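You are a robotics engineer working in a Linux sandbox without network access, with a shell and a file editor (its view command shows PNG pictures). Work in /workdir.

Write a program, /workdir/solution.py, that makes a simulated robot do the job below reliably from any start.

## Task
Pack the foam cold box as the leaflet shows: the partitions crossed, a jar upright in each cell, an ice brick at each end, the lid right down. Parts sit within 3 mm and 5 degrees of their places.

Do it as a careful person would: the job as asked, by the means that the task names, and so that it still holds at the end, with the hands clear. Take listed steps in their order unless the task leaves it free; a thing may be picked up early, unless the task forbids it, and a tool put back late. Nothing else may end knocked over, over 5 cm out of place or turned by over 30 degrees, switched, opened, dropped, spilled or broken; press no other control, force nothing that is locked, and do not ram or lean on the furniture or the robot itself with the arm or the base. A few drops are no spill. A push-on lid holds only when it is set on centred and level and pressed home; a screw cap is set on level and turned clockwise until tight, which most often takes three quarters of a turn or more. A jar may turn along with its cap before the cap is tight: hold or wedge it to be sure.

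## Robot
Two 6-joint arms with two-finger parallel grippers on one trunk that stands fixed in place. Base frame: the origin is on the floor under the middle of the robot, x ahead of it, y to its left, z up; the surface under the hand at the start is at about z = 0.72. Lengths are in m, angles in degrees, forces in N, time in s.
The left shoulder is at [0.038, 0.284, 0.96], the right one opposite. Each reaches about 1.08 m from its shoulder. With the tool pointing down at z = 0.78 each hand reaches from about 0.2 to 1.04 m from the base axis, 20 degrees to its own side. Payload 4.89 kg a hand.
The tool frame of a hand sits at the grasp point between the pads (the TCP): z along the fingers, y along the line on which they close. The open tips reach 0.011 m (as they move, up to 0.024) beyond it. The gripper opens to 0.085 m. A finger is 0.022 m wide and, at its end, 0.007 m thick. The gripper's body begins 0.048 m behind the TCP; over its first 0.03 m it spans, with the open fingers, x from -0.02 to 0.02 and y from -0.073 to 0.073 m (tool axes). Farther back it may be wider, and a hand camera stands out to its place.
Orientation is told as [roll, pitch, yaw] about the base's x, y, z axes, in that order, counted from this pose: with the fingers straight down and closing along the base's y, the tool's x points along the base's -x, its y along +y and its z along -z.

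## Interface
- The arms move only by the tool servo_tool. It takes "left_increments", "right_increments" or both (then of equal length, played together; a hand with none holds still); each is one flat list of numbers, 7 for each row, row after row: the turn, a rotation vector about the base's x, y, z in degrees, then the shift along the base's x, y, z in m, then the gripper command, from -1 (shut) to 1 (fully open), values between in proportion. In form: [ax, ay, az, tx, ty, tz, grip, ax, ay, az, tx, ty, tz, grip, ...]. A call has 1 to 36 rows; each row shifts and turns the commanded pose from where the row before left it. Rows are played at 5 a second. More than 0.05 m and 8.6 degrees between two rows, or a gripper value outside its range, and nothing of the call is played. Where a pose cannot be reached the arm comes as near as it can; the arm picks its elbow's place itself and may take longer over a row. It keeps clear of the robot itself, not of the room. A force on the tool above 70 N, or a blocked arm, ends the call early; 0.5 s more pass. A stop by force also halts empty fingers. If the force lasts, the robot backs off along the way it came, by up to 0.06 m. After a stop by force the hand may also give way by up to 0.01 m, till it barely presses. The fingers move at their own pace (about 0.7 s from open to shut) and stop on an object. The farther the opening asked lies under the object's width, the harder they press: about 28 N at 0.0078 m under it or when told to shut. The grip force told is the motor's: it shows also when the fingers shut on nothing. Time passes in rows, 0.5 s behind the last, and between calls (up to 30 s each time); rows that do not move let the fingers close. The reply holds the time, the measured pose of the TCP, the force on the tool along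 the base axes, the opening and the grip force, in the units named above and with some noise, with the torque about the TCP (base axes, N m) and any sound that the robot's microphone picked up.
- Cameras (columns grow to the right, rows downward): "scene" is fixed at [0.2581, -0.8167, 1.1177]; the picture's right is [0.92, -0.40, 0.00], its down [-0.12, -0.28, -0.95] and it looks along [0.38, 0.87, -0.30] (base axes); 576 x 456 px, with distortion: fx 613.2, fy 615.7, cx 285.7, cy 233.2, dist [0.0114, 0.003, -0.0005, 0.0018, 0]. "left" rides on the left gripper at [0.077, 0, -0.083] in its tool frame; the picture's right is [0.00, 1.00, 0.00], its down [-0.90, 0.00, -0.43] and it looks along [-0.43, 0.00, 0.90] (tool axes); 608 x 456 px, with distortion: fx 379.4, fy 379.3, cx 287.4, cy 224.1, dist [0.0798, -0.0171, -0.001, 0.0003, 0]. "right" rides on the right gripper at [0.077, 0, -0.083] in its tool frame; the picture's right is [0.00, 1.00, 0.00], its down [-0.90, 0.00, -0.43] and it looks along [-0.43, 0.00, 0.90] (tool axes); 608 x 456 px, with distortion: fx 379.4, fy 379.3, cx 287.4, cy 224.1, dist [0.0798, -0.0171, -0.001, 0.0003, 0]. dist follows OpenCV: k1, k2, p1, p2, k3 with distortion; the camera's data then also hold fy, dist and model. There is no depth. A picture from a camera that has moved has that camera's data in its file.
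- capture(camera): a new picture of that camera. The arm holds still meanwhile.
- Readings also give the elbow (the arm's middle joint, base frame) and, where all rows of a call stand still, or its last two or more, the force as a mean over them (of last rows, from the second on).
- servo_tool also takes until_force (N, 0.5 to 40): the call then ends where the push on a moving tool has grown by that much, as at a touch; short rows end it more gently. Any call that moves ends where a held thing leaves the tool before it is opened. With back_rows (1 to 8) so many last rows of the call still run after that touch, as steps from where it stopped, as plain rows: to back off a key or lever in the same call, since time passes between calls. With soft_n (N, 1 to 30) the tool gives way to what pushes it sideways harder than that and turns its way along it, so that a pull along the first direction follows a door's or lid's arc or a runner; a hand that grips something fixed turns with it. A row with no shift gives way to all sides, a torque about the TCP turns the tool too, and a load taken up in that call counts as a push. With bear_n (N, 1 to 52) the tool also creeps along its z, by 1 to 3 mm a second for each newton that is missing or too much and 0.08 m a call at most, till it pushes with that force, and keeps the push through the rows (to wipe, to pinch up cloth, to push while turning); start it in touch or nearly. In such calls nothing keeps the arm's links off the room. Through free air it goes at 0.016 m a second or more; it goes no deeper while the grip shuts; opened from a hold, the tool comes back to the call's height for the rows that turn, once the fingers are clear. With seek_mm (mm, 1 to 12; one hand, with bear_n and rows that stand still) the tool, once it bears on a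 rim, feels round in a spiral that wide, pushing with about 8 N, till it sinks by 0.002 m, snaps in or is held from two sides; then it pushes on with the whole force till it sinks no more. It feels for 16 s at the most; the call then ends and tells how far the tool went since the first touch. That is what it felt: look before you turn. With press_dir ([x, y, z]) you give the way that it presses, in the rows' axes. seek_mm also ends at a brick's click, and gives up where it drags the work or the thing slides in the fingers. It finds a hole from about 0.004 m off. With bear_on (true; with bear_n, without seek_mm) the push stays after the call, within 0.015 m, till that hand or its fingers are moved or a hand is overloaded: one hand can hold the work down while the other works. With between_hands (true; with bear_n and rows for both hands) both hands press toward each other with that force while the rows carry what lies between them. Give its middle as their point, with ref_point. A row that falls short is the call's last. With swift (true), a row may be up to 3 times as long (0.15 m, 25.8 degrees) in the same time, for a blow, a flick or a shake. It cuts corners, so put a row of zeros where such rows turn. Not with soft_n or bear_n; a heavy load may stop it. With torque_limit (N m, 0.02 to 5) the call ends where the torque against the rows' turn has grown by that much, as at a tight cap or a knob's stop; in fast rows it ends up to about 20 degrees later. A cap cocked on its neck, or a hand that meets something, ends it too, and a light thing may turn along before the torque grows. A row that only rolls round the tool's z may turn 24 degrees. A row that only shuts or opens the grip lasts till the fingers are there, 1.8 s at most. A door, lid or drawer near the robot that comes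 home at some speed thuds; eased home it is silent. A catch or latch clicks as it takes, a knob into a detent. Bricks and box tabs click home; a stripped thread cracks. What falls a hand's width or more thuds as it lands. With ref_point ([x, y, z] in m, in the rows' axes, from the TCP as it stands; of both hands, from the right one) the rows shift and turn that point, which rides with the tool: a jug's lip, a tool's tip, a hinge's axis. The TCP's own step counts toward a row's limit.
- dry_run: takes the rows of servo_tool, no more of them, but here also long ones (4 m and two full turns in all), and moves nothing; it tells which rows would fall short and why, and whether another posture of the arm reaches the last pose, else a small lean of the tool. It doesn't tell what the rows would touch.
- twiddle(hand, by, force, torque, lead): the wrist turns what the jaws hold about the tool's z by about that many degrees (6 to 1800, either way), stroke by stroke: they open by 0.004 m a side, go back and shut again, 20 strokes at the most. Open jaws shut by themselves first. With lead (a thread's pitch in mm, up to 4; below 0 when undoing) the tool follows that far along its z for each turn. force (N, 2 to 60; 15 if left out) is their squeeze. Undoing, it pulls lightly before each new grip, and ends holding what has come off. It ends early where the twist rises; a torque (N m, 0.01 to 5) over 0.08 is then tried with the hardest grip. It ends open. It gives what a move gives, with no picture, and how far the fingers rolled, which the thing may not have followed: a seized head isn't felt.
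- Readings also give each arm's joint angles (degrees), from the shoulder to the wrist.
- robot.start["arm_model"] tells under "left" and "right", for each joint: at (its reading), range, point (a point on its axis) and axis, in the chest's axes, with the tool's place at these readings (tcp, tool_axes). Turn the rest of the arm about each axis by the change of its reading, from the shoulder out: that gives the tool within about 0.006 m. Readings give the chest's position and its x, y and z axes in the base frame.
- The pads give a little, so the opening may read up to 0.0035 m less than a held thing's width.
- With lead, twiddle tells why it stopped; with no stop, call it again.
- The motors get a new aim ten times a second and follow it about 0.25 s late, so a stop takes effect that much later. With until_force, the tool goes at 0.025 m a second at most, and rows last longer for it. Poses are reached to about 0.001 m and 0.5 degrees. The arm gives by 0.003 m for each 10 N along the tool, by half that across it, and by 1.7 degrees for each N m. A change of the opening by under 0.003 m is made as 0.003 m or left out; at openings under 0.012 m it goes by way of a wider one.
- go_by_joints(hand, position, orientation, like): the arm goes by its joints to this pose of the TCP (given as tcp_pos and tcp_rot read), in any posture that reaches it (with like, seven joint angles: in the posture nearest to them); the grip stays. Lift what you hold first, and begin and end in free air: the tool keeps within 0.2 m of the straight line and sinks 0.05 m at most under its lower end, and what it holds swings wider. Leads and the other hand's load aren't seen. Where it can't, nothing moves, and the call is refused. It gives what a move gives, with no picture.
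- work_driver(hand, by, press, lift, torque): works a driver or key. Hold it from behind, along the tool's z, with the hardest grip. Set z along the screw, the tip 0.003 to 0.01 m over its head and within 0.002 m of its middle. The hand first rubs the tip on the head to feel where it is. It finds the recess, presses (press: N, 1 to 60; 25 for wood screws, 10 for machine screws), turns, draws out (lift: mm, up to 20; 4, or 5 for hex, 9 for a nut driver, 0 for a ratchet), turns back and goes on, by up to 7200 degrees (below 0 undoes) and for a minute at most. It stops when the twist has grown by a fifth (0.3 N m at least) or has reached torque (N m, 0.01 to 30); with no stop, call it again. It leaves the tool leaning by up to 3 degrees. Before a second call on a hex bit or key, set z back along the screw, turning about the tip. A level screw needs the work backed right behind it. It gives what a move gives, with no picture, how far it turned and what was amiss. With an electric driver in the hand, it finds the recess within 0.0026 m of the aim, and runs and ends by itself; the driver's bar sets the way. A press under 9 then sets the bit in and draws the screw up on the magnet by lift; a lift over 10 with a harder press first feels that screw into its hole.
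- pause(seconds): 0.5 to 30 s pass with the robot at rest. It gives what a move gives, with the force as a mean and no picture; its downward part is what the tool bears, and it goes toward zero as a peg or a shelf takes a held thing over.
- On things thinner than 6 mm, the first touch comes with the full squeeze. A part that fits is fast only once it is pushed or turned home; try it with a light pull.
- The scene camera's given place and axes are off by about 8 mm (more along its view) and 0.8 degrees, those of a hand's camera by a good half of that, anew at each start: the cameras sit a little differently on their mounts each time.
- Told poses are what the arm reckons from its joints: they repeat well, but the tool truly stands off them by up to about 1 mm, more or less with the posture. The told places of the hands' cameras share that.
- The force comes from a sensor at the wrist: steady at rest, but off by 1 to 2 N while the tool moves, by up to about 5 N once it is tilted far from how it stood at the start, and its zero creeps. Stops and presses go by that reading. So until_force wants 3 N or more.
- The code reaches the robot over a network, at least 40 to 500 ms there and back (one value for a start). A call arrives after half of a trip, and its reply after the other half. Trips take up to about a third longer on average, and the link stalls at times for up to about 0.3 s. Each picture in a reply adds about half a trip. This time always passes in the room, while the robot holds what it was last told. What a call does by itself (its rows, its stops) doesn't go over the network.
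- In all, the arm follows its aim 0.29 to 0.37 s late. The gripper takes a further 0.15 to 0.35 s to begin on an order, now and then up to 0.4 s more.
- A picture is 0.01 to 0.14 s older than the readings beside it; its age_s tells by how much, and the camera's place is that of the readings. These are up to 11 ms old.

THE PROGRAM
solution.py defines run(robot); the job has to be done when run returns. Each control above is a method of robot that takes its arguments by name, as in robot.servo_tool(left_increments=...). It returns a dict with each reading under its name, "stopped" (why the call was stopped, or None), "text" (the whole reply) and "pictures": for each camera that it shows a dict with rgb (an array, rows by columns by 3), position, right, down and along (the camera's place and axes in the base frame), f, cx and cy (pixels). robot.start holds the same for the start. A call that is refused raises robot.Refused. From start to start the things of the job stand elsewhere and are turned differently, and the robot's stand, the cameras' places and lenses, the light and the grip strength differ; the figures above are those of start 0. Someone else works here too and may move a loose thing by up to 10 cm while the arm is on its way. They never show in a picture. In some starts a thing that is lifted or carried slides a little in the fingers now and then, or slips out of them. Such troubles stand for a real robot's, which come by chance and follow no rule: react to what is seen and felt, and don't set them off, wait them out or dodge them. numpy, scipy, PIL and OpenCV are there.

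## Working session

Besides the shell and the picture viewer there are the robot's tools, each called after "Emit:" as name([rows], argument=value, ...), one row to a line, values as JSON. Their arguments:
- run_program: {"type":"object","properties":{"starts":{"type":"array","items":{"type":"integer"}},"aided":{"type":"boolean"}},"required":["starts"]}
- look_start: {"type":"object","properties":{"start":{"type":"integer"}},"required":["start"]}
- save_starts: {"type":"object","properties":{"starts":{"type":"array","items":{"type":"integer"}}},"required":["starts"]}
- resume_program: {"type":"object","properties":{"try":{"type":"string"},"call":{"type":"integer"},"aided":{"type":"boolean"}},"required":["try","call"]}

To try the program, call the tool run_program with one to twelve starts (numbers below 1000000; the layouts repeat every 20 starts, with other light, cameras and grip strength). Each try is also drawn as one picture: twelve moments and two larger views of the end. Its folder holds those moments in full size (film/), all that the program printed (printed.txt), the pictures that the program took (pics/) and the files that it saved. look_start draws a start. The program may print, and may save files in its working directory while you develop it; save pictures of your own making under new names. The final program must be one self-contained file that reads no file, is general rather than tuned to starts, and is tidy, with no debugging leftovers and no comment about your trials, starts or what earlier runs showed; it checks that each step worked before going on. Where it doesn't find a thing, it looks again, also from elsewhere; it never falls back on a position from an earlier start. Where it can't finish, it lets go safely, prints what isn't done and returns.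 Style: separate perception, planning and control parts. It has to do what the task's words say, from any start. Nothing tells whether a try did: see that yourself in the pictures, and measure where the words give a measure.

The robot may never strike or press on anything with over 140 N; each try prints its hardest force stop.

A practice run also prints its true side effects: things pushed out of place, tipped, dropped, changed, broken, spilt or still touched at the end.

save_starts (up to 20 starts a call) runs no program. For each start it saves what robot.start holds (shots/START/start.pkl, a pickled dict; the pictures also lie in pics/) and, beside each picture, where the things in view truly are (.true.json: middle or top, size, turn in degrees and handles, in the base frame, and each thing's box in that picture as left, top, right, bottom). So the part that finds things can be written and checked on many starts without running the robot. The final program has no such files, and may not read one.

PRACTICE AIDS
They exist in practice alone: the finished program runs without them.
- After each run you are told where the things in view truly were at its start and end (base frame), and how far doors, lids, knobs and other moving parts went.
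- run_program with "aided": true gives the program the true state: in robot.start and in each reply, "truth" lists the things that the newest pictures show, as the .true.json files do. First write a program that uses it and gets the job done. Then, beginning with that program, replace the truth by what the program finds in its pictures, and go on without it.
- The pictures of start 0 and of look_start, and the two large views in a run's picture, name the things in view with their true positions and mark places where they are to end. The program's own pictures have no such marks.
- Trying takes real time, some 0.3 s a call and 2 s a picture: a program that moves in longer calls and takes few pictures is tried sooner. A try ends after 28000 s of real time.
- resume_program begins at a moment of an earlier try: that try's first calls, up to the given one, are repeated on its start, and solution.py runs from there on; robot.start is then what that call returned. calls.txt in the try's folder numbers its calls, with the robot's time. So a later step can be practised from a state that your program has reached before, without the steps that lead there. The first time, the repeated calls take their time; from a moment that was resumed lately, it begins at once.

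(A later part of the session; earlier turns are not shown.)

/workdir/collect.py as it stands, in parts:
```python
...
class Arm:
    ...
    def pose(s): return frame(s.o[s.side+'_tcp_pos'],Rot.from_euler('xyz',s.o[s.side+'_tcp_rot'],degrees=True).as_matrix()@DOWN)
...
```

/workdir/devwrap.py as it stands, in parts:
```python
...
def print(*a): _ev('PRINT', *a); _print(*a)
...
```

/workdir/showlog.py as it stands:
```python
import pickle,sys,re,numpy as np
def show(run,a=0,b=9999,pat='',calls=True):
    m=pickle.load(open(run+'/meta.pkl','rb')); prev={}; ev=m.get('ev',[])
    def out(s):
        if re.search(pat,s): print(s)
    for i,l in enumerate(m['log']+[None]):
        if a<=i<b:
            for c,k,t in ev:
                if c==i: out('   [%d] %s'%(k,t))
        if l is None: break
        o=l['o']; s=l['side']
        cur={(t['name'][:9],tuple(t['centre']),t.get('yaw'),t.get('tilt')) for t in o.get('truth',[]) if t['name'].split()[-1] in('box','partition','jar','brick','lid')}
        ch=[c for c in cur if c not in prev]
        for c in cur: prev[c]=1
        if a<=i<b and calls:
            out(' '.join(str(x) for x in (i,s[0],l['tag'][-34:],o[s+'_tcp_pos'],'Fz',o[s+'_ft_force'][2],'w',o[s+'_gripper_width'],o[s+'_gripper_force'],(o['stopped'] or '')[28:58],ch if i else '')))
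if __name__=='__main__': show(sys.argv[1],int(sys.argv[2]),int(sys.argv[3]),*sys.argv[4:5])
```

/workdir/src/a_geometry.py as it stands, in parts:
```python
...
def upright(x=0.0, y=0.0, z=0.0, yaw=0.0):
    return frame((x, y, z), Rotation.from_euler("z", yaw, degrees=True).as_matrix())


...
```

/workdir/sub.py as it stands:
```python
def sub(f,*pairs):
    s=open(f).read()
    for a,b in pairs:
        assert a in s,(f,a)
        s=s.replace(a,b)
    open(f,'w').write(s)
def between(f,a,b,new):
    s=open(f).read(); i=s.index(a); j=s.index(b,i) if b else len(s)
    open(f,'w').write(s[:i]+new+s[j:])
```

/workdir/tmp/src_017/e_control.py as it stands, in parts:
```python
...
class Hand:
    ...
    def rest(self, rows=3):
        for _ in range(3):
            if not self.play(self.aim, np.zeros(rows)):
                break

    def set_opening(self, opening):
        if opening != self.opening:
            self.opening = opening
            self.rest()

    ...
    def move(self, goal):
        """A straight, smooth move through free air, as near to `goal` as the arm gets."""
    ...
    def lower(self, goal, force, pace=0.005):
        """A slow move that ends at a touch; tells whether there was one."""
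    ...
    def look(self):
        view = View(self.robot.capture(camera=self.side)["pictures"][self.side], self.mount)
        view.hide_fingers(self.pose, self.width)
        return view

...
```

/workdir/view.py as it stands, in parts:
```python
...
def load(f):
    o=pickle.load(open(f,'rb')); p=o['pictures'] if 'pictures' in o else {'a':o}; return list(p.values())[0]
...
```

```bash
cd /workdir && python3 showlog.py runs/020_start53 356 620 '(PRINT|press|consensus jar|consensus ice|close_box/lower|reseat.*set_down|refine box_un|lid )' | cut -c1-200 | awk '!/consensus/ || (NR%1==0)' | head -150
```

```text
   [137] PRINT Setback: the lid slipped out of the fingers.
   [139] lid clear_box/measure 2 (array([0.703, 0.244, 0.79 ]), np.float64(14.3), (array([-0.6, -1.9,  1.1]), np.float64(-0.4))) 15
   [141] lid clear_box/measure 2 (array([0.704, 0.245, 0.79 ]), np.float64(14.1), (array([-0.4, -0.8,  0.7]), np.float64(-0.5))) 15
   [142] refine grasp lid v0.51 s0.85 w0.47 err [7.4, -0.4, 1.5, -0.4]
   [145] consensus ice brick 3 [(-90.4, -0.3), (-90.9, -0.1), (-89.3, 0.6)] True
   [145] consensus ice brick 3 [(90.9, -1.8), (89.7, -1.9), (90.7, -2.1)] True
   [145] consensus jar 3 [(-35.9, 30.8), (-35.0, 30.6), (-34.0, 30.7)] True
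   [145] consensus jar 3 [(34.8, 28.6), (34.6, 29.2), (34.8, 29.4)] True
   [145] consensus jar 3 [(-34.3, -31.6), (-34.5, -31.1), (-34.8, -30.9)] True
   [145] consensus jar 3 [(34.4, -30.4), (34.1, -30.5), (34.3, -30.2)] True
   [147] lid close_box/take/measure 2 (array([0.827, 0.355, 0.759]), np.float64(0.0), (array([ 0.5,  0.1, -0.1]), np.float64(0.3))) 0
   [148] refine grasp lid v0.51 s0.85 w0.84 err [-0.1, 0.1, 0.0, 0.4]
   [149] refine box_unmoved box v0.34 s0.55 w0.53 err [3.5, -0.3, -0.2, 0.5]
388 l close_box/lower/play [0.7039, 0.0082, 0.8608] Fz -0.1 w 0.0212 5.0  [('foam lid', (0.704, 0.008, 0.821), -83.0, 0)]
390 l lose_box/push_home/press/move/play [0.7032, 0.0074, 0.9007] Fz -0.3 w 0.0397 0.0  []
391 l h_home/press/set_opening/rest/play [0.7032, 0.0075, 0.9007] Fz -0.2 w 0.0 34.8  []
392 l ose_box/push_home/press/lower/play [0.705, 0.0075, 0.8579] Fz 8.6 w 0.0 34.8 ): the force on the tool chang [('crab roe ', (0.74, -0.023, 0.77), -73.0, 0), ('crab roe ', (0.73, 0.045, 0.77), -67
393 l lose_box/push_home/press/move/play [0.7033, 0.0076, 0.8725] Fz -0.1 w 0.0 34.7  [('crab roe ', (0.739, -0.023, 0.77), -73.0, 0), ('foam lid', (0.709, 0.009, 0.815), -82.0, 3)]
394 l lose_box/push_home/press/move/play [0.7042, 0.007, 0.8757] Fz 0.0 w 0.0 34.6  [('foam lid', (0.709, 0.009, 0.816), -82.0, 3)]
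395 l lose_box/push_home/press/rest/play [0.7041, 0.007, 0.8756] Fz -0.1 w 0.0 34.2  []
396 l ose_box/push_home/press/lower/play [0.7039, 0.007, 0.8696] Fz 3.2 w 0.0 34.4 : the force on the tool change [('foam lid', (0.71, 0.009, 0.816), -82.0, 3)]
   [149] press 25 0.8466
397 l lose_box/push_home/press/move/play [0.7041, 0.007, 0.9008] Fz -0.7 w 0.0 35.1  []
398 l ose_box/push_home/press/lower/play [0.7046, 0.0069, 0.8545] Fz 28.1 w 0.0 34.7  [('long part', (0.704, 0.007, 0.759), -83.0, 0), ('blue ice ', (0.694, 0.098, 0.769), -83.0, 0), ('foam lid', (0.7
399 l lose_box/push_home/press/move/play [0.7045, 0.0072, 0.8606] Fz 5.6 w 0.0 35.2  [('foam lid', (0.711, 0.009, 0.811), -82.0, 3)]
400 l lose_box/push_home/press/move/play [0.704, 0.0074, 0.8593] Fz 7.8 w 0.0 34.3  [('foam lid', (0.711, 0.009, 0.81), -82.0, 3)]
401 l lose_box/push_home/press/rest/play [0.7039, 0.0073, 0.8592] Fz 8.1 w 0.0 34.3  [('foam cold', (0.703, 0.007, 0.755), -83.0, 0)]
402 l ose_box/push_home/press/lower/play [0.7038, 0.0073, 0.8591] Fz 8.4 w 0.0 34.0  []
   [149] press 40 -inf
   [149] PRINT Setback: the lid is not right down.
   [151] lid clear_box/measure 2 (array([0.711, 0.009, 0.816]), np.float64(3.1), (array([ 0.5, -0.4, -0.3]), np.float64(0.6))) 3
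   [153] lid clear_box/measure 2 (array([0.71 , 0.008, 0.816]), np.float64(3.1), (array([ 0.5, -0.6,  0.1]), np.float64(0.6))) 3
   [154] refine grasp lid v0.52 s0.85 w0.82 err [0.3, -1.3, 0.2, 0.7]
   [157] consensus ice brick 3 [(-90.4, -3.8), (-91.1, -4.3), (-89.5, -3.6)] True
   [157] consensus ice brick 3 [(90.8, -3.8), (89.6, -3.7), (90.7, -4.1)] True
   [157] consensus jar 3 [(-35.9, 27.7), (-34.6, 27.9), (-33.9, 27.7)] True
   [157] consensus jar 3 [(34.5, 25.7), (34.5, 26.3), (35.0, 27.0)] True
   [157] consensus jar 3 [(-34.1, -32.7), (-34.5, -32.8), (-35.0, -32.7)] True
   [157] consensus jar 3 [(34.6, -31.7), (33.8, -31.6), (34.2, -31.8)] True
430 l reseat/set_down/lower/play [0.665, 0.0358, 0.8107] Fz -2.2 w 0.0464 41.9 : the force on the tool change [('crab roe ', (0.664, 0.036, 0.77), 17.0, 0)]
431 l reseat/set_down/move/play [0.6639, 0.0368, 0.8158] Fz -2.5 w 0.0464 42.4  [('crab roe ', (0.663, 0.036, 0.775), 17.0, 0)]
432 l reseat/set_down/lower/play [0.664, 0.0364, 0.8108] Fz -2.0 w 0.0464 42.0 : the force on the tool change [('crab roe ', (0.663, 0.036, 0.77), 17.0, 0)]
   [160] lid clear_box/measure 2 False 0
   [163] consensus ice brick 3 [(-90.4, -3.8), (-91.0, -3.8), (-89.5, -3.5)] True
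   [163] consensus ice brick 3 [(90.8, -3.7), (89.6, -3.6), (90.7, -4.0)] True
   [163] consensus jar 3 [(-35.9, 27.7), (-34.6, 27.8), (-34.2, 27.7)] True
   [163] consensus jar 3 [(34.4, 31.0), (34.5, 31.5), (34.8, 32.4)] True
   [163] consensus jar 3 [(-34.1, -33.0), (-34.6, -32.7), (-34.7, -32.6)] True
   [163] consensus jar 3 [(34.4, -31.7), (34.2, -31.8), (34.0, -31.8)] True
446 l reseat/set_down/lower/play [0.6749, -0.0314, 0.8098] Fz -2.2 w 0.0464 42.4 : the force on the tool change [('blue ice ', (0.692, 0.097, 0.769), -82.0, 0), ('crab roe ', (0.674, -0.032, 0.77), -7
447 l reseat/set_down/move/play [0.6743, -0.032, 0.8147] Fz -2.4 w 0.0464 42.4  [('crab roe ', (0.673, -0.032, 0.775), -72.0, 0)]
448 l reseat/set_down/lower/play [0.6742, -0.032, 0.81] Fz -2.7 w 0.0464 42.4 : the force on the tool change [('crab roe ', (0.673, -0.032, 0.77), -72.0, 0)]
   [166] lid clear_box/measure 2 False 0
   [169] consensus ice brick 3 [(-90.4, -3.9), (-91.0, -3.9), (-89.5, -3.8)] True
   [169] consensus ice brick 3 [(90.8, -3.8), (89.7, -3.6), (90.7, -4.1)] True
   [169] consensus jar 3 [(-36.3, 31.0), (-35.2, 31.4), (-34.5, 31.3)] True
   [169] consensus jar 3 [(34.0, 30.8), (34.4, 32.1), (34.9, 32.1)] True
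   [169] consensus jar 3 [(-34.2, -32.8), (-34.6, -32.7), (-35.0, -32.5)] True
   [169] consensus jar 3 [(34.3, -31.8), (34.3, -31.9), (33.8, -31.9)] True
463 l reseat/set_down/lower/play [0.6881, 0.0965, 0.8139] Fz -2.0 w 0.026 43.1 : the force on the tool change [('blue ice ', (0.688, 0.097, 0.77), -83.0, 1), ('long part', (0.7, 0.006, 0.759), -83.0, 
   [171] lid clear_box/measure 2 False 0
   [174] consensus ice brick 3 [(-90.4, -3.8), (-91.0, -3.7), (-89.5, -3.6)] True
   [174] consensus ice brick 3 [(90.9, -0.1), (89.7, 0.4), (90.8, -0.1)] True
   [174] consensus jar 3 [(-36.4, 31.0), (-35.6, 31.1), (-34.5, 31.3)] True
   [174] consensus jar 3 [(34.2, 30.8), (34.6, 31.5), (33.1, 32.2)] True
   [174] consensus jar 3 [(-34.4, -33.2), (-34.7, -32.7), (-35.1, -32.6)] True
   [174] consensus jar 3 [(34.5, -31.9), (34.0, -31.7), (34.1, -31.7)] True
477 l reseat/set_down/lower/play [0.7364, -0.0241, 0.8095] Fz 0.6 w 0.0468 42.6 : the force on the tool change [('crab roe ', (0.736, -0.024, 0.77), -65.0, 0)]
478 l reseat/set_down/move/play [0.7345, -0.024, 0.8139] Fz -2.3 w 0.0468 42.4  [('crab roe ', (0.734, -0.024, 0.774), -65.0, 0)]
479 l reseat/set_down/lower/play [0.7347, -0.0242, 0.8097] Fz 0.6 w 0.0468 42.9 : the force on the tool change [('crab roe ', (0.735, -0.024, 0.77), -65.0, 0)]
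   [177] lid clear_box/measure 2 False 0
   [180] consensus ice brick 3 [(-90.4, -3.9), (-91.1, -3.8), (-89.5, -3.6)] True
   [180] consensus ice brick 3 [(91.0, 0.0), (90.0, 0.4), (90.8, 0.0)] True
   [180] consensus jar 3 [(-36.3, 31.0), (-35.4, 31.2), (-34.8, 31.5)] True
   [180] consensus jar 3 [(34.3, 31.1), (34.3, 32.0), (33.8, 30.5)] True
   [180] consensus jar 3 [(-35.2, -30.4), (-35.4, -29.8), (-35.5, -29.7)] True
   [180] consensus jar 3 [(34.6, -31.6), (33.8, -31.8), (34.1, -31.8)] True
494 l reseat/set_down/lower/play [0.7132, -0.0838, 0.8136] Fz 0.6 w 0.026 42.9 : the force on the tool change [('blue ice ', (0.712, -0.084, 0.77), -83.0, 1), ('crab roe ', (0.728, 0.044, 0.77), -67.0
495 l reseat/set_down/move/play [0.7124, -0.0831, 0.8183] Fz -2.4 w 0.026 42.8  [('blue ice ', (0.712, -0.083, 0.774), -83.0, 1)]
496 l reseat/set_down/lower/play [0.7126, -0.083, 0.8137] Fz 0.2 w 0.026 42.6 : the force on the tool change [('short par', (0.701, 0.006, 0.759), -172.0, 0), ('blue ice ', (0.712, -0.083, 0.77), -83.
   [182] lid clear_box/measure 2 False 0
   [185] consensus ice brick 3 [(-90.1, -0.3), (-90.3, -0.2), (-88.7, 0.5)] True
   [185] consensus ice brick 3 [(91.0, -0.0), (89.9, 0.3), (90.9, -0.0)] True
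   [185] consensus jar 3 [(-36.3, 31.2), (-35.9, 30.9), (-34.6, 31.5)] True
   [185] consensus jar 3 [(34.5, 30.9), (34.4, 31.9), (35.0, 31.8)] True
   [185] consensus jar 3 [(-35.1, -30.5), (-34.8, -29.7), (-35.0, -29.6)] True
   [185] consensus jar 3 [(34.5, -31.8), (34.1, -31.9), (34.1, -31.8)] True
   [187] lid close_box/take/measure 2 (array([0.826, 0.354, 0.759]), np.float64(0.0), (array([-0.4, -0.4,  0.1]), np.float64(0.6))) 0
   [188] refine grasp lid v0.51 s0.83 w0.82 err [0.5, -0.2, 0.0, 0.7]
   [189] refine box_unmoved box v0.33 s0.53 w0.51 err [3.6, -0.6, -0.2, 0.5]
520 l close_box/lower/play [0.7005, 0.0055, 0.8654] Fz 0.2 w 0.0208 4.5 : the force on the tool change [('foam lid', (0.7, 0.006, 0.82), -82.0, 0)]
522 l lose_box/push_home/press/move/play [0.7004, 0.0057, 0.9003] Fz -0.4 w 0.0397 0.2  []
523 l h_home/press/set_opening/rest/play [0.7005, 0.0057, 0.9002] Fz -0.3 w 0.0 34.6  []
524 l ose_box/push_home/press/lower/play [0.7013, 0.0056, 0.8588] Fz 8.1 w 0.0 35.0 ): the force on the tool chang [('long part', (0.701, 0.006, 0.759), -83.0, 0), ('crab roe ', (0.735, -0.025, 0.77),
525 l lose_box/push_home/press/move/play [0.7002, 0.0065, 0.8728] Fz 0.0 w 0.0 34.3  [('foam lid', (0.706, 0.007, 0.816), -82.0, 3)]
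526 l lose_box/push_home/press/move/play [0.7009, 0.0059, 0.877] Fz -0.4 w 0.0 34.4  []
527 l lose_box/push_home/press/rest/play [0.7009, 0.0059, 0.8769] Fz -0.4 w 0.0 34.4  []
528 l ose_box/push_home/press/lower/play [0.7011, 0.0059, 0.87] Fz -0.1 w 0.0 34.5 : the force on the tool change []
   [189] press 25 0.847
529 l lose_box/push_home/press/move/play [0.7009, 0.0059, 0.9004] Fz -0.6 w 0.0 34.3  []
530 l ose_box/push_home/press/lower/play [0.7021, 0.0057, 0.8545] Fz 28.0 w 0.0 34.8  [('foam lid', (0.708, 0.007, 0.809), -82.0, 2)]
531 l lose_box/push_home/press/move/play [0.7012, 0.0055, 0.8604] Fz 6.5 w 0.0 34.6  [('long part', (0.701, 0.006, 0.759), -82.0, 0), ('foam cold', (0.7, 0.006, 0.755), -82.0, 0), ('foam lid', (0.706,
532 l lose_box/push_home/press/move/play [0.7005, 0.006, 0.8595] Fz 8.4 w 0.0 34.7  []
533 l lose_box/push_home/press/rest/play [0.7004, 0.0061, 0.8595] Fz 8.3 w 0.0 35.1  []
534 l ose_box/push_home/press/lower/play [0.7006, 0.0062, 0.8612] Fz 5.7 w 0.0 35.4 : the force on the tool change []
   [189] press 40 0.8382
   [189] PRINT Setback: the lid is not right down.
   [191] lid clear_box/measure 2 (array([0.707, 0.007, 0.816]), np.float64(3.1), (array([-0.1, -0.5, -0.2]), np.float64(0.6))) 3
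   [193] lid clear_box/measure 2 (array([0.707, 0.006, 0.816]), np.float64(3.1), (array([-0.2, -0.7, -0. ]), np.float64(0.5))) 3
   [194] refine grasp lid v0.51 s0.80 w0.76 err [0.2, -2.1, 0.1, 0.6]
   [197] consensus ice brick 3 [(-90.0, -4.0), (-90.0, -3.9), (-88.6, -3.6)] True
   [197] consensus ice brick 3 [(91.0, -3.7), (89.7, -3.1), (90.8, -3.9)] True
   [197] consensus jar 3 [(-36.2, 28.1), (-34.9, 27.9), (-34.0, 27.7)] True
   [197] consensus jar 3 [(34.6, 27.5), (34.6, 27.9), (35.1, 28.2)] True
   [197] consensus jar 3 [(-34.9, -31.3), (-35.5, -31.1), (-35.2, -30.9)] True
   [197] consensus jar 3 [(34.3, -33.2), (33.7, -33.3), (33.7, -33.5)] True
562 l reseat/set_down/lower/play [0.7213, 0.0452, 0.8103] Fz -1.6 w 0.0468 42.3 : the force on the tool change [('crab roe ', (0.722, 0.045, 0.77), -61.0, 0)]
563 l reseat/set_down/move/play [0.7222, 0.0443, 0.8149] Fz -2.0 w 0.0468 42.1  [('crab roe ', (0.723, 0.044, 0.775), -61.0, 0)]
564 l reseat/set_down/lower/play [0.722, 0.0445, 0.8102] Fz -1.8 w 0.0468 42.0 : the force on the tool change [('crab roe ', (0.723, 0.044, 0.77), -61.0, 0)]
   [200] lid clear_box/measure 2 False 0
   [203] consensus ice brick 3 [(-89.9, -4.0), (-90.0, -4.0), (-88.5, -3.6)] True
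   [203] consensus ice brick 3 [(91.0, -3.7), (89.8, -3.7), (90.8, -3.8)] True
   [203] consensus jar 3 [(-36.0, 27.6), (-35.1, 27.6), (-34.7, 28.0)] True
   [203] consensus jar 3 [(34.5, 27.2), (34.6, 27.9), (35.0, 28.2)] True
   [203] consensus jar 3 [(-34.9, -31.5), (-35.5, -31.1), (-35.8, -31.0)] True
   [203] consensus jar 3 [(34.6, -31.2), (34.1, -31.1), (34.0, -31.0)] True
578 l reseat/set_down/lower/play [0.6597, 0.0353, 0.81] Fz -1.5 w 0.0468 42.4 : the force on the tool change [('crab roe ', (0.66, 0.035, 0.77), 25.0, 0)]
579 l reseat/set_down/move/play [0.6605, 0.0361, 0.8148] Fz -1.9 w 0.0468 42.7  [('crab roe ', (0.661, 0.036, 0.775), 25.0, 0)]
580 l reseat/set_down/lower/play [0.661, 0.0355, 0.8101] Fz -1.1 w 0.0468 42.2 : the force on the tool change [('crab roe ', (0.661, 0.035, 0.77), 25.0, 0)]
   [206] lid clear_box/measure 2 False 0
   [209] consensus ice brick 3 [(-89.9, -4.0), (-90.0, -3.8), (-88.5, -3.5)] True
   [209] consensus ice brick 3 [(90.9, -3.7), (89.8, -3.7), (90.8, -4.0)] True
   [209] consensus jar 3 [(-36.2, 27.9), (-35.4, 27.6), (-34.3, 28.2)] True
   [209] consensus jar 3 [(34.3, 29.9), (33.6, 30.6), (33.8, 31.1)] True
   [209] consensus jar 3 [(-35.2, -31.4), (-35.7, -31.2), (-35.3, -31.1)] True
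   [209] consensus jar 3 [(34.7, -30.8), (34.1, -31.0), (34.5, -30.9)] True
594 l reseat/set_down/lower/play [0.6711, -0.0331, 0.8098] Fz 1.1 w 0.0464 42.1 : the force on the tool change [('crab roe ', (0.671, -0.033, 0.77), -70.0, 0)]
   [212] lid clear_box/measure 2 False 0
   [215] consensus ice brick 3 [(-90.0, -4.1), (-90.0, -3.9), (-88.4, -3.7)] True
   [215] consensus ice brick 3 [(91.0, -3.7), (89.8, -3.5), (90.8, -4.0)] True
   [215] consensus jar 3 [(-36.4, 30.8), (-35.3, 30.9), (-34.6, 31.5)] True
   [215] consensus jar 3 [(34.9, 30.1), (33.7, 30.8), (33.4, 31.0)] True
   [215] consensus jar 3 [(-34.8, -31.4), (-35.2, -31.1), (-35.0, -30.9)] True
   [215] consensus jar 3 [(34.6, -31.0), (33.9, -30.8), (33.9, -30.7)] True
609 l reseat/set_down/lower/play [0.6817, 0.0955, 0.8138] Fz -1.2 w 0.026 42.8 : the force on the tool change [('blue ice ', (0.682, 0.096, 0.77), -82.0, 0)]
610 l reseat/set_down/move/play [0.6826, 0.0944, 0.8188] Fz -1.6 w 0.026 42.8  [('blue ice ', (0.683, 0.095, 0.775), -82.0, 0)]
611 l reseat/set_down/lower/play [0.6827, 0.0946, 0.8141] Fz -1.7 w 0.026 42.2 : the force on the tool change [('blue ice ', (0.683, 0.095, 0.77), -82.0, 0)]
   [217] lid clear_box/measure 2 False 0
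```

```bash
cd /workdir && ls runs | tr '\n' ' ' | cut -c1-3000; cat > t30.py <<'E'
import pickle,glob,sys,numpy as np
for r in sorted(sum((glob.glob('runs/%s*'%a) for a in sys.argv[1:]),[])):
    try: m=pickle.load(open(r+'/meta.pkl','rb'))
    except Exception: continue
    L=m['log']
    def T(i,name):
        for j in range(i,-1,-1):
            for t in L[j]['o'].get('truth') or []:
                if t['name']==name: return t
    for i,l in enumerate(L):
        if l['tag'].startswith('close_box/let_go') and not L[i-1]['tag'].startswith('close_box/let_go'):
            j=i
            while L[j+1]['tag'].startswith('close_box/let_go'): j+=1
            a,b,c,box=T(i-1,'foam lid'),T(j,'foam lid'),T(j+1,'foam lid'),T(i-1,'foam cold box')
            if not box: continue
            y=np.radians(box['yaw']); R=np.array([[np.cos(y),np.sin(y),0],[-np.sin(y),np.cos(y),0],[0,0,1]])
            f=lambda t:'%s y%d t%d'%((R@(np.array(t['centre'])-box['centre'])*1000).round(0).astype(int)-(0,0,57),(t['yaw']-box['yaw']+90)%180-90,t['tilt'])
            o=L[i-1]['o']; s=l['side']
            print(r[5:],i,s[0],'w',o[s+'_gripper_width'],o[s+'_gripper_force'],'z',o[s+'_tcp_pos'][2],np.round(o[s+'_tcp_rot']),'stop' if o['stopped'] else '-',f(a),'->',f(b),'->',f(c))
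E
python3 t30.py 017 018 019 020
```

```text
002_start0 003_start0 004_start0 004_start1 004_start10 004_start11 004_start2 004_start3 004_start4 004_start5 004_start6 004_start7 004_start8 004_start9 005_start1 006_start23 006_start25 007_start29 008_start29 009_start29 010_start29 011_start30 011_start31 011_start32 011_start33 011_start34 011_start35 011_start36 011_start37 011_start38 011_start39 011_start40 011_start41 015_start38 016_start35 016_start38 016_start42 016_start43 017_start42 017_start44 017_start45 017_start46 017_start47 017_start48 017_start49 017_start50 017_start51 017_start52 017_start53 017_start54 018_start50 019_start50 020_start42 020_start44 020_start45 020_start46 020_start47 020_start48 020_start49 020_start50 020_start51 020_start52 020_start53 020_start54 
020_start44 301 l w 0.0208 4.2 z 0.8607 [ -0.   0. -83.] - [0 0 9] y0 t1 -> [ 0 -2  3] y0 t2 -> [ 0 -2  3] y0 t2
020_start47 278 l w 0.0212 3.6 z 0.8611 [-0.  0. 99.] - [ 0  0 10] y0 t0 -> [0 1 3] y0 t2 -> [0 1 3] y0 t2
020_start48 264 l w 0.0208 3.9 z 0.8599 [-0.  0. 91.] - [-1  1  9] y0 t1 -> [0 5 4] y0 t3 -> [0 5 4] y0 t3
020_start48 377 l w 0.0208 4.5 z 0.8601 [ 0.  0. 91.] - [-1  0  9] y0 t0 -> [0 1 2] y0 t2 -> [0 1 2] y0 t2
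020_start49 330 l w 0.0208 3.5 z 0.8609 [  0.  -0. -78.] - [-1  0  9] y0 t1 -> [-1  2  3] y0 t2 -> [-1  2  3] y0 t2
020_start50 361 l w 0.0213 4.3 z 0.8613 [-0.  0. 79.] - [0 0 9] y0 t1 -> [ 0 -2  3] y0 t2 -> [ 0 -2  3] y0 t2
020_start51 311 l w 0.0213 3.8 z 0.8613 [ 0.  0. 92.] - [0 0 9] y0 t1 -> [ 0 -1  3] y0 t2 -> [ 0 -1  3] y0 t2
020_start52 360 l w 0.0218 2.9 z 0.8607 [ 0.  0. 90.] - [1 0 9] y0 t0 -> [1 1 3] y0 t2 -> [1 1 3] y0 t2
020_start53 389 l w 0.0212 5.0 z 0.8608 [ 0.  0. 97.] - [0 1 9] y0 t0 -> [0 5 4] y0 t3 -> [0 5 4] y0 t3
020_start53 521 l w 0.0208 4.5 z 0.8654 [ 0.  0. 98.] stop [1 0 8] y1 t0 -> [1 5 4] y1 t3 -> [1 5 4] y1 t3
020_start53 649 l w 0.0208 4.8 z 0.8602 [ 0.  0. 98.] - [1 1 9] y0 t0 -> [1 5 4] y0 t3 -> [0 3 3] y0 t2
020_start54 327 l w 0.0207 3.2 z 0.8606 [-0.  0. 90.] - [-1  0  9] y0 t0 -> [0 2 3] y0 t2 -> [0 2 3] y0 t2
```

```bash
cd /workdir && python3 t30.py 004 006 011 015 016 017 018 019; grep -n "LID\b" tmp/src_011/f_job.py tmp/src_011/d_plan.py tmp/src_017/d_plan.py | head -30; sed -n '/def close_box/,/def step/p' tmp/src_011/f_job.py
```

```text
011_start31 172 l w 0.0236 1.2 z 0.8607 [ 0. -0. 93.] - [-1  1  9] y0 t0 -> [0 5 4] y0 t3 -> [0 5 4] y0 t3
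011_start32 166 l w 0.0228 1.3 z 0.8599 [ 0.  0. 90.] - [-1  0  9] y0 t0 -> [-1 -1  3] y0 t2 -> [-1 -1  3] y0 t2
011_start33 189 l w 0.0232 2.3 z 0.8638 [-0.  0. 97.] stop [-1  0  8] y0 t0 -> [-1  1  3] y0 t2 -> [-1  1  3] y0 t2
011_start36 177 l w 0.0228 1.4 z 0.8609 [ 0. -0. 90.] - [ 0  1 10] y0 t0 -> [0 3 3] y0 t2 -> [0 3 3] y0 t2
011_start37 178 l w 0.0236 1.5 z 0.8615 [  0.   0. -90.] - [1 0 9] y0 t0 -> [ 1 -1  3] y0 t2 -> [ 1 -1  3] y0 t2
011_start39 189 l w 0.0241 0.8 z 0.8611 [-0.  0. 69.] - [0 0 9] y0 t0 -> [-1 -1  3] y0 t2 -> [-1 -1  3] y0 t2
011_start40 175 l w 0.0234 0.9 z 0.862 [ 0. -0. 90.] - [-1  1 10] y0 t0 -> [-1  2  3] y0 t2 -> [-1  2  3] y0 t2
011_start41 169 l w 0.0222 2.3 z 0.8615 [-0.  0. 90.] - [-1  0  9] y0 t1 -> [ 0 -1  3] y0 t2 -> [ 0 -1  3] y0 t2
016_start35 202 l w 0.0232 1.6 z 0.8602 [ 0.  0. 96.] - [ 2  1 10] y0 t0 -> [1 2 3] y0 t2 -> [1 2 3] y0 t2
016_start38 254 l w 0.023 2.0 z 0.8609 [ 0. -0. 69.] - [-1  1  9] y0 t0 -> [-1  2  3] y0 t2 -> [-1  2  3] y0 t2
016_start43 336 l w 0.0227 2.2 z 0.86 [  0.   0. -90.] - [1 0 9] y0 t0 -> [0 1 2] y0 t0 -> [0 1 2] y0 t0
tmp/src_011/f_job.py:148:            view = hand.look_from(viewpoint(top_of(shape, guess), handling.distance, yaw, 0 if shape is LID else 10))
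tmp/src_011/f_job.py:299:        view.hide(apply(hand.pose @ hand.load.pose, LID.points))
tmp/src_011/f_job.py:326:        if not self.push_home(hand, LID, target, hand.lean, (25, 40)):
tmp/src_011/f_job.py:334:        fit = spot(LID, view, seat, FREE, rises=(0.004, 0.012, 0.024), wanted=lambda pose: not self.loose(pose))
tmp/src_011/f_job.py:337:            self.grasp(hand, LID, pose, self.choose_lean(hand, LID_PLACE, pose) or 0)
tmp/src_011/d_plan.py:33:    LID: Handling(0.069, 0.04, (0.018, 0.027), release=0.04, distance=0.29, look_turn=90, squeezes=(0.023, 0.021)),
tmp/src_011/d_plan.py:47:LID_PLACE = Place(LID, upright(z=LID_SEAT))
tmp/src_017/d_plan.py:33:    LID: Handling(0.069, 0.04, (0.018, 0.027), release=0.04, distance=0.29, look_turn=90, squeezes=(0.023, 0.021)),
tmp/src_017/d_plan.py:47:LID_PLACE = Place(LID, upright(z=LID_SEAT))
    def close_box(self):
        """Sets the lid on and presses it home."""
        if self.active is not self.hands[0]:
            self.find_box(self.use(self.hands[0]))
        hand = self.take(LID_PLACE)
        self.lid_home = origin = hand.load.origin
        tool = np.linalg.inv(hand.load.pose)
        beside = upright(min(origin[0, 3], self.box[0, 3]), origin[1, 3], CARRY, yaw_of(origin))
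        for _ in range(3):
            hand.travel(beside @ tool)
            target = self.target(LID_PLACE, yaw_of(origin))
            hand.travel(at_height(target, CARRY + 0.04) @ tool)
            if self.box_unmoved(hand):
                break
            hand.travel(beside @ tool)
            self.find_box(self.other(hand))
            self.other(hand).park()
        else:
            raise Setback("the box does not stay in its place")
        hand.move(at_height(target, CARRY) @ tool)
        hand.lower(at_height(target, TABLE + BOX.top + 0.001) @ tool, 4)
        self.let_go(hand)
        if not self.push_home(hand, LID, target, hand.lean, (25, 40)):
            raise Setback("the lid is not right down")

    def clear_box(self):
        """Takes a lid that sits badly on the box back to where it lay."""
        hand = self.use(self.nearer_hand(self.lid_home))
        seat = self.box @ LID_PLACE.pose
        view = hand.look_from(box_viewpoint(at_height(self.box, TABLE + 0.04), *OVERHEAD_VIEW))
        fit = spot(LID, view, seat, FREE, rises=(0.004, 0.012, 0.024), wanted=lambda pose: not self.loose(pose))
        if fit:
            pose = facing(levelled(fit.pose), np.clip(yaw_of(self.lid_home), -20, 20))
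            self.grasp(hand, LID, pose, self.choose_lean(hand, LID_PLACE, pose) or 0)
            hand.load.origin = self.lid_home
            self.put_back(hand)
        self.lid_home = None

    # ---- The whole

    def step(self):
```

```bash
cd /workdir && python3 showlog.py runs/020_start54 324 340 '^(?!.*(dry|packed|consensus|look_into))' | cut -c1-330;  python3 showlog.py runs/020_start53 645 665 '^(?!.*(dry|packed|consensus|look_into))' | cut -c1-330; ls exp; cat exp.sh
```

```text
324 r ox/box_unmoved/look_from/move/play [0.6618, -0.2771, 1.0187] Fz 2.1 w 0.0852 0.2  [('foam lid', (0.662, -0.05, 0.893), -90.0, 1)]
   [140] refine box_unmoved box v0.34 s0.59 w0.51 err [1.4, -0.9, -0.0, 0.2]
325 l close_box/move/play [0.6621, -0.0517, 0.8927] Fz -0.7 w 0.0213 3.7  [('foam lid', (0.662, -0.051, 0.853), -90.0, 1)]
326 l close_box/lower/play [0.6623, -0.0515, 0.8606] Fz -0.5 w 0.0207 3.2  [('foam lid', (0.662, -0.051, 0.821), -90.0, 0)]
327 l e_box/let_go/set_opening/rest/play [0.662, -0.0515, 0.8596] Fz -0.1 w 0.0396 0.0  [('foam lid', (0.664, -0.052, 0.815), -90.0, 2)]
328 l lose_box/push_home/press/move/play [0.6614, -0.0516, 0.9] Fz -0.5 w 0.0396 0.0  []
329 l h_home/press/set_opening/rest/play [0.6614, -0.0517, 0.9001] Fz -0.3 w 0.0 22.9  []
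330 l ose_box/push_home/press/lower/play [0.6616, -0.0524, 0.8585] Fz 3.0 w 0.0 19.1 ): the force on the tool chang [('foam lid', (0.663, -0.052, 0.808), -90.0, 0)]
331 l lose_box/push_home/press/move/play [0.6611, -0.0517, 0.8754] Fz -0.3 w 0.0 23.5  [('foam lid', (0.663, -0.052, 0.812), -90.0, 0)]
332 l lose_box/push_home/press/rest/play [0.6611, -0.0517, 0.8755] Fz -0.4 w 0.0 23.0  []
333 l ose_box/push_home/press/lower/play [0.6612, -0.0515, 0.8659] Fz 0.6 w 0.0 22.1 : the force on the tool change []
   [140] press 25 0.8429
334 l park/rise/move/play [0.6612, -0.0518, 0.8797] Fz -0.3 w 0.0 23.3  []
335 l park/move/play [0.4506, 0.4201, 1.0493] Fz -0.2 w 0.0 23.3  []
336 r park/move/play [0.4497, -0.4206, 1.0499] Fz 0.9 w 0.0852 0.1  []
645 l close_box/move/play [0.6964, 0.0042, 0.9332] Fz -0.1 w 0.0212 4.7  [('foam lid', (0.696, 0.005, 0.894), -82.0, 0)]
646 r ox/box_unmoved/look_from/move/play [0.7288, -0.2162, 1.0191] Fz -0.3 w 0.0853 0.1  []
   [229] refine box_unmoved box v0.34 s0.55 w0.53 err [3.4, -0.4, -0.2, 0.2]
647 l close_box/move/play [0.6969, 0.0043, 0.8929] Fz 0.0 w 0.0208 4.7  [('foam lid', (0.697, 0.005, 0.854), -82.0, 0)]
648 l close_box/lower/play [0.697, 0.0044, 0.8602] Fz -0.4 w 0.0208 4.8  [('foam lid', (0.697, 0.005, 0.821), -82.0, 0)]
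649 l e_box/let_go/set_opening/rest/play [0.6971, 0.0044, 0.8603] Fz 0.1 w 0.0403 0.1  [('foam lid', (0.701, 0.006, 0.816), -82.0, 3)]
650 l lose_box/push_home/press/move/play [0.6965, 0.0051, 0.9001] Fz -0.1 w 0.0403 0.1  [('foam lid', (0.699, 0.006, 0.815), -82.0, 2)]
651 l h_home/press/set_opening/rest/play [0.6965, 0.0051, 0.9] Fz 0.0 w 0.0 29.0  []
652 l ose_box/push_home/press/lower/play [0.6961, 0.0047, 0.8586] Fz 4.2 w 0.0 33.1 ): the force on the tool chang [('short par', (0.698, 0.006, 0.759), -172.0, 0), ('crab roe ', (0.662, 0.035, 0.77), 25.0, 0), ('blue ice ', (0.684, 0.095, 0.769), -82.0, 0), ('foam lid', (0.698, 0.006, 0.808), -82.0, 0), ('long part', (0.697, 0.
653 l lose_box/push_home/press/move/play [0.6967, 0.0056, 0.8756] Fz 0.3 w 0.0 29.0  [('foam lid', (0.698, 0.005, 0.812), -82.0, 0)]
654 l lose_box/push_home/press/rest/play [0.6966, 0.0056, 0.8756] Fz 0.0 w 0.0 28.5  []
655 l ose_box/push_home/press/lower/play [0.6967, 0.0055, 0.8656] Fz 1.1 w 0.0 33.2 : the force on the tool change []
   [229] press 25 0.8426
656 l park/rise/move/play [0.6967, 0.0054, 0.8803] Fz 0.0 w 0.0 29.0  []
657 l park/move/play [0.4494, 0.4197, 1.0502] Fz 0.3 w 0.0 28.7  []
658 r park/move/play [0.4495, -0.4191, 1.0498] Fz 0.3 w 0.0853 0.1  []
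e1.py
e2.py
e3.py
e4.py
e5.py
e6.py
#!/bin/bash
cd /workdir; cat src/[a-f]_*.py exp/$1.py > solution.py; python3 -c "import solution"
```

```bash
cd /workdir && cat exp/e6.py; python3 -c "
import pickle
for r,i in (('020_start53',388),('020_start53',387),('020_start53',520),('020_start48',263),('020_start48',262)):
    m=pickle.load(open('runs/'+r+'/meta.pkl','rb')); print(r,i,m['log'][i]['n'],m['log'][i]['tag'])
"; sed -n '1,3p' runs/020_start48/calls.txt
```

```text
def run(robot):
    L=Hand(robot,'left'); L.opening=0.04; R=Hand(robot,'right'); last={}
    real=robot.servo_tool
    class W:
        Refused=robot.Refused
        def servo_tool(s,**k):
            o=real(**k); last['o']=o; return o
        def capture(s,**k): return robot.capture(**k)
    L.robot=W()
    lid=lambda:[(t['centre'],t['size'],t['tilt']) for t in last['o']['truth'] if t['name']=='foam lid']
    base=L.aim.copy(); print(base[:3,3])
    for w in (19,0,23,20)*7:
        L.opening=w/1000; line='%d:'%w
        for k in range(3):
            st=L.play(L.aim,np.zeros(2)); line+=' %.1f/%.1f%s'%(L.width*1000,L.grip_force,'!' if st else '')
        for k in range(4):
            st=L.play(upright(z=0.04)@base,np.r_[np.ones(2)/2,0]); line+=' up %.1f/%.1f%s'%(L.width*1000,L.grip_force,'!' if st else '')
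        print(line,lid()[0][0])
        L.lower(base,4); L.set_opening(0.04); L.move(base)
    print('\n'*3000)
020_start53 388 570 close_box/lower/play
020_start53 387 569 close_box/move/play
020_start53 520 749 close_box/lower/play
020_start48 263 401 close_box/lower/play
020_start48 262 400 close_box/move/play
1 3.8 s servo_tool
2 8.3 s servo_tool
3 8.4 s capture
```

```bash
cd /workdir && cat > exp/e7.py <<'E'
def run(robot):
    L=Hand(robot,'left'); L.opening=0.02; last={}
    real=robot.servo_tool
    class W:
        Refused=robot.Refused
        def servo_tool(s,**k):
            o=real(**k); last['o']=o; return o
        def capture(s,**k): return robot.capture(**k)
    L.robot=W(); known={}
    def lid():
        for t in last['o']['truth']: known[t['name']]=t
        t=known['foam lid']
        return '%s sz%s t%d w%.1f/%.1f Fz%.1f z%.4f'%(t['centre'],t['size'],t['tilt'],L.width*1000,L.grip_force,last['o']['left_ft_force'][2],L.pose[2,3])
    top=L.aim.copy(); L.rest(); L.look(); print('start',lid())
    for dx,cage in ((0,0.04),(0,0.027),(0.002,0.027),(-0.003,0.027),(0.002,0.025),(0.003,0.029)):
        base=upright(dx,0,0.8599-top[2,3])@top
        L.move(upright(dx)@top); L.lower(base,4); print('dx',dx,'cage',cage,'\n  low ',lid())
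        L.set_opening(cage); print('  open',lid())
        L.rest(6); print('  rest',lid())
        if cage<0.04:
            L.lower(upright(z=-0.014)@base,5,pace=0.0025); print('  push',lid())
            L.rest(3); print('  rest',lid())
        L.set_opening(0.04); print('  wide',lid())
        c=known['foam lid']['centre']
        L.move(upright(c[0]-base[0,3],0,c[2]-0.821+0.001)@base); L.set_opening(0.02); L.rest(3)
        L.move(upright(z=0.033)@L.aim); L.move(top); print('  up  ',lid(), known.get('foam cold box',{}).get('centre'))
    print('\n'*300)
E
./exp.sh e7
```

```text
(no output)
```

Emit:
resume_program(try="020_start48", call=400, aided=true)

```text
start 48: the program ran to its end; ended at 900 s after 71 calls; force stops 0; side effects: cold lid is still touched; picture: runs/021_start48/film.png
truly, at the start (base frame, m): foam cold box middle [0.723, -0.045, 0.755], turned -89.0 degrees; short partition middle [0.604, 0.292, 0.754], turned -91.0 degrees; long partition middle [0.656, 0.291, 0.754], turned -91.0 degrees; crab roe jar middle [0.662, -0.249, 0.76], turned -94.0 degrees; crab roe jar middle [0.656, -0.333, 0.76], turned -94.0 degrees; crab roe jar middle [0.58, -0.243, 0.76], turned -94.0 degrees; crab roe jar middle [0.575, -0.327, 0.76], turned -94.0 degrees; blue ice brick middle [0.772, -0.258, 0.759], turned -94.0 degrees; blue ice brick middle [0.766, -0.338, 0.759], turned -94.0 degrees; foam lid middle [0.824, 0.327, 0.758], turned 86.0 degrees; new waybill label middle [0.645, -0.615, 0.795], turned -90.0 degrees; red tape gun middle [0.703, -0.486, 0.749], turned 2.0 degrees; label feeder middle [0.671, -0.615, 0.757], turned -90.0 degrees; partition rack middle [0.724, 0.291, 0.732], turned -91.0 degrees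; jar tray middle [0.684, -0.292, 0.727], turned -94.0 degrees
truly, at the end (base frame, m): foam cold box middle [0.712, -0.046, 0.755], turned -89.0 degrees; short partition middle [0.711, -0.046, 0.759], turned -179.0 degrees; crab roe jar middle [0.683, -0.011, 0.77], turned -95.0 degrees; crab roe jar middle [0.742, -0.08, 0.77], turned -96.0 degrees; crab roe jar middle [0.684, -0.08, 0.77], turned -95.0 degrees; blue ice brick middle [0.717, -0.136, 0.769], turned -89.0 degrees; blue ice brick middle [0.714, 0.045, 0.769], turned -89.0 degrees; foam lid middle [0.722, -0.045, 0.852], turned 91.0 degrees; jar tray middle [0.684, -0.293, 0.727], turned -94.0 degrees; cold box leaflet middle [1.027, -0.126, 0.853], turned -102.0 degrees; red tape gun middle [0.703, -0.486, 0.749], turned 2.0 degrees; partition rack middle [0.726, 0.29, 0.732], turned -91.0 degrees; new waybill label middle [0.645, -0.615, 0.795], turned -90.0 degrees; label feeder middle [0.671, -0.615, 0.757], turned -90.0 degrees
.5 z0.8718
  rest [0.718, -0.046, 0.816] sz[0.25, 0.16, 0.06] t3 w26.8/0.1 Fz0.5 z0.8718
  push [0.718, -0.046, 0.814] sz[0.25, 0.16, 0.06] t3 w26.8/0.3 Fz2.6 z0.8670
  rest [0.718, -0.046, 0.814] sz[0.25, 0.16, 0.06] t3 w26.8/0.1 Fz1.8 z0.8672
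  wide [0.714, -0.046, 0.815] sz[0.25, 0.16, 0.06] t3 w39.6/0.2 Fz0.8 z0.8668
  up   [0.722, -0.046, 0.853] sz[0.25, 0.16, 0.06] t2 w21.2/4.2 Fz-0.2 z0.8913 [0.703, -0.046, 0.755]
dx -0.003 cage 0.027 
  low  [0.718, -0.046, 0.83] sz[0.25, 0.16, 0.06] t6 w22.4/8.4 Fz0.4 z0.8685
  open [0.718, -0.046, 0.816] sz[0.25, 0.16, 0.06] t3 w26.8/0.0 Fz0.5 z0.8689
  rest [0.718, -0.046, 0.816] sz[0.25, 0.16, 0.06] t3 w26.8/0.1 Fz0.5 z0.8688
  push [0.719, -0.046, 0.815] sz[0.25, 0.16, 0.06] t3 w26.8/0.3 Fz1.3 z0.8523
  rest [0.719, -0.046, 0.815] sz[0.25, 0.16, 0.06] t3 w26.8/0.0 Fz0.8 z0.8526
  wide [0.719, -0.046, 0.816] sz[0.25, 0.16, 0.06] t3 w40.0/0.0 Fz0.6 z0.8526
  up   [0.722, -0.045, 0.853] sz[0.25, 0.16, 0.06] t2 w21.2/4.3 Fz-0.2 z0.8925 [0.707, -0.046, 0.755]
dx 0.002 cage 0.025 
  low  [0.723, -0.045, 0.831] sz[0.25, 0.16, 0.06] t5 w21.2/4.5 Fz-0.5 z0.8703
  open [0.723, -0.045, 0.816] sz[0.25, 0.16, 0.06] t3 w25.2/0.1 Fz0.5 z0.8705
  rest [0.723, -0.045, 0.816] sz[0.25, 0.16, 0.06] t3 w25.2/0.1 Fz0.7 z0.8705
  push [0.723, -0.045, 0.815] sz[0.25, 0.16, 0.06] t4 w25.2/0.2 Fz0.4 z0.8688
  rest [0.723, -0.045, 0.816] sz[0.25, 0.16, 0.06] t3 w25.2/0.0 Fz0.5 z0.8690
  wide [0.723, -0.045, 0.816] sz[0.25, 0.16, 0.06] t3 w40.0/0.0 Fz0.5 z0.8690
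  up   [0.722, -0.045, 0.853] sz[0.25, 0.16, 0.06] t3 w21.2/4.0 Fz-0.8 z0.8929 [0.711, -0.046, 0.755]
dx 0.003 cage 0.029 
  low  [0.723, -0.045, 0.829] sz[0.25, 0.16, 0.06] t7 w20.8/4.9 Fz0.1 z0.8684
  open [0.723, -0.045, 0.816] sz[0.25, 0.16, 0.06] t3 w28.8/0.0 Fz1.3 z0.8689
  rest [0.723, -0.045, 0.816] sz[0.25, 0.16, 0.06] t3 w28.8/0.1 Fz0.5 z0.8686
  push [0.724, -0.045, 0.815] sz[0.25, 0.16, 0.06] t3 w28.8/0.1 Fz0.9 z0.8523
  rest [0.724, -0.045, 0.816] sz[0.25, 0.16, 0.06] t3 w28.8/0.0 Fz1.0 z0.8526
  wide [0.724, -0.045, 0.816] sz[0.25, 0.16, 0.06] t3 w40.0/0.0 Fz0.6 z0.8526
  up   [0.722, -0.045, 0.852] sz[0.25, 0.16, 0.06] t3 w20.8/4.7 Fz-0.5 z0.8919 [0.712, -0.046, 0.755]
```

```bash
cd /workdir && grep -v '^$' runs/021_start48/printed.txt | head -24; ls runs/021_start48 runs/021_start48/film
```

```text
start [0.723, -0.044, 0.853] sz[0.25, 0.16, 0.06] t1 w20.8/3.8 Fz0.0 z0.8926
dx 0 cage 0.04 
  low  [0.723, -0.044, 0.821] sz[0.25, 0.16, 0.06] t1 w20.8/3.6 Fz0.2 z0.8601
  open [0.727, -0.045, 0.816] sz[0.25, 0.16, 0.06] t3 w39.6/0.0 Fz1.0 z0.8601
  rest [0.727, -0.045, 0.816] sz[0.25, 0.16, 0.06] t3 w39.6/0.2 Fz0.6 z0.8601
  wide [0.727, -0.045, 0.816] sz[0.25, 0.16, 0.06] t3 w39.6/0.2 Fz0.6 z0.8601
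  up   [0.722, -0.045, 0.853] sz[0.25, 0.16, 0.06] t3 w21.2/5.1 Fz-0.3 z0.8929 [0.715, -0.045, 0.755]
dx 0 cage 0.027 
  low  [0.722, -0.045, 0.821] sz[0.25, 0.16, 0.06] t1 w21.6/6.5 Fz1.7 z0.8607
  open [0.722, -0.045, 0.816] sz[0.25, 0.16, 0.06] t3 w27.2/0.1 Fz0.7 z0.8607
  rest [0.722, -0.045, 0.816] sz[0.25, 0.16, 0.06] t3 w27.2/0.0 Fz0.9 z0.8607
  push [0.722, -0.045, 0.816] sz[0.25, 0.16, 0.06] t3 w27.2/0.0 Fz1.1 z0.8525
  rest [0.722, -0.045, 0.816] sz[0.25, 0.16, 0.06] t3 w27.2/0.1 Fz1.4 z0.8526
  wide [0.721, -0.045, 0.816] sz[0.25, 0.16, 0.06] t3 w40.4/0.0 Fz0.7 z0.8526
  up   [0.722, -0.045, 0.852] sz[0.25, 0.16, 0.06] t2 w20.8/4.2 Fz-0.6 z0.8923 [0.709, -0.046, 0.755]
dx 0.002 cage 0.027 
  low  [0.724, -0.046, 0.832] sz[0.25, 0.16, 0.06] t4 w21.2/4.8 Fz0.2 z0.8717
  open [0.718, -0.046, 0.816] sz[0.25, 0.16, 0.06] t3 w26.8/0.1 Fz0.5 z0.8718
  rest [0.718, -0.046, 0.816] sz[0.25, 0.16, 0.06] t3 w26.8/0.1 Fz0.5 z0.8718
  push [0.718, -0.046, 0.814] sz[0.25, 0.16, 0.06] t3 w26.8/0.3 Fz2.6 z0.8670
  rest [0.718, -0.046, 0.814] sz[0.25, 0.16, 0.06] t3 w26.8/0.1 Fz1.8 z0.8672
  wide [0.714, -0.046, 0.815] sz[0.25, 0.16, 0.06] t3 w39.6/0.2 Fz0.8 z0.8668
  up   [0.722, -0.046, 0.853] sz[0.25, 0.16, 0.06] t2 w21.2/4.2 Fz-0.2 z0.8913 [0.703, -0.046, 0.755]
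dx -0.003 cage 0.027 
runs/021_start48:
calls.txt
film
film.png
pics
printed.txt
solution.py

runs/021_start48/film:
00_0s.png
01_40s.png
02_83s.png
03_109s.png
04_156s.png
05_205s.png
06_289s.png
07_359s.png
08_502s.png
09_635s.png
10_841s.png
11_900s.png
```

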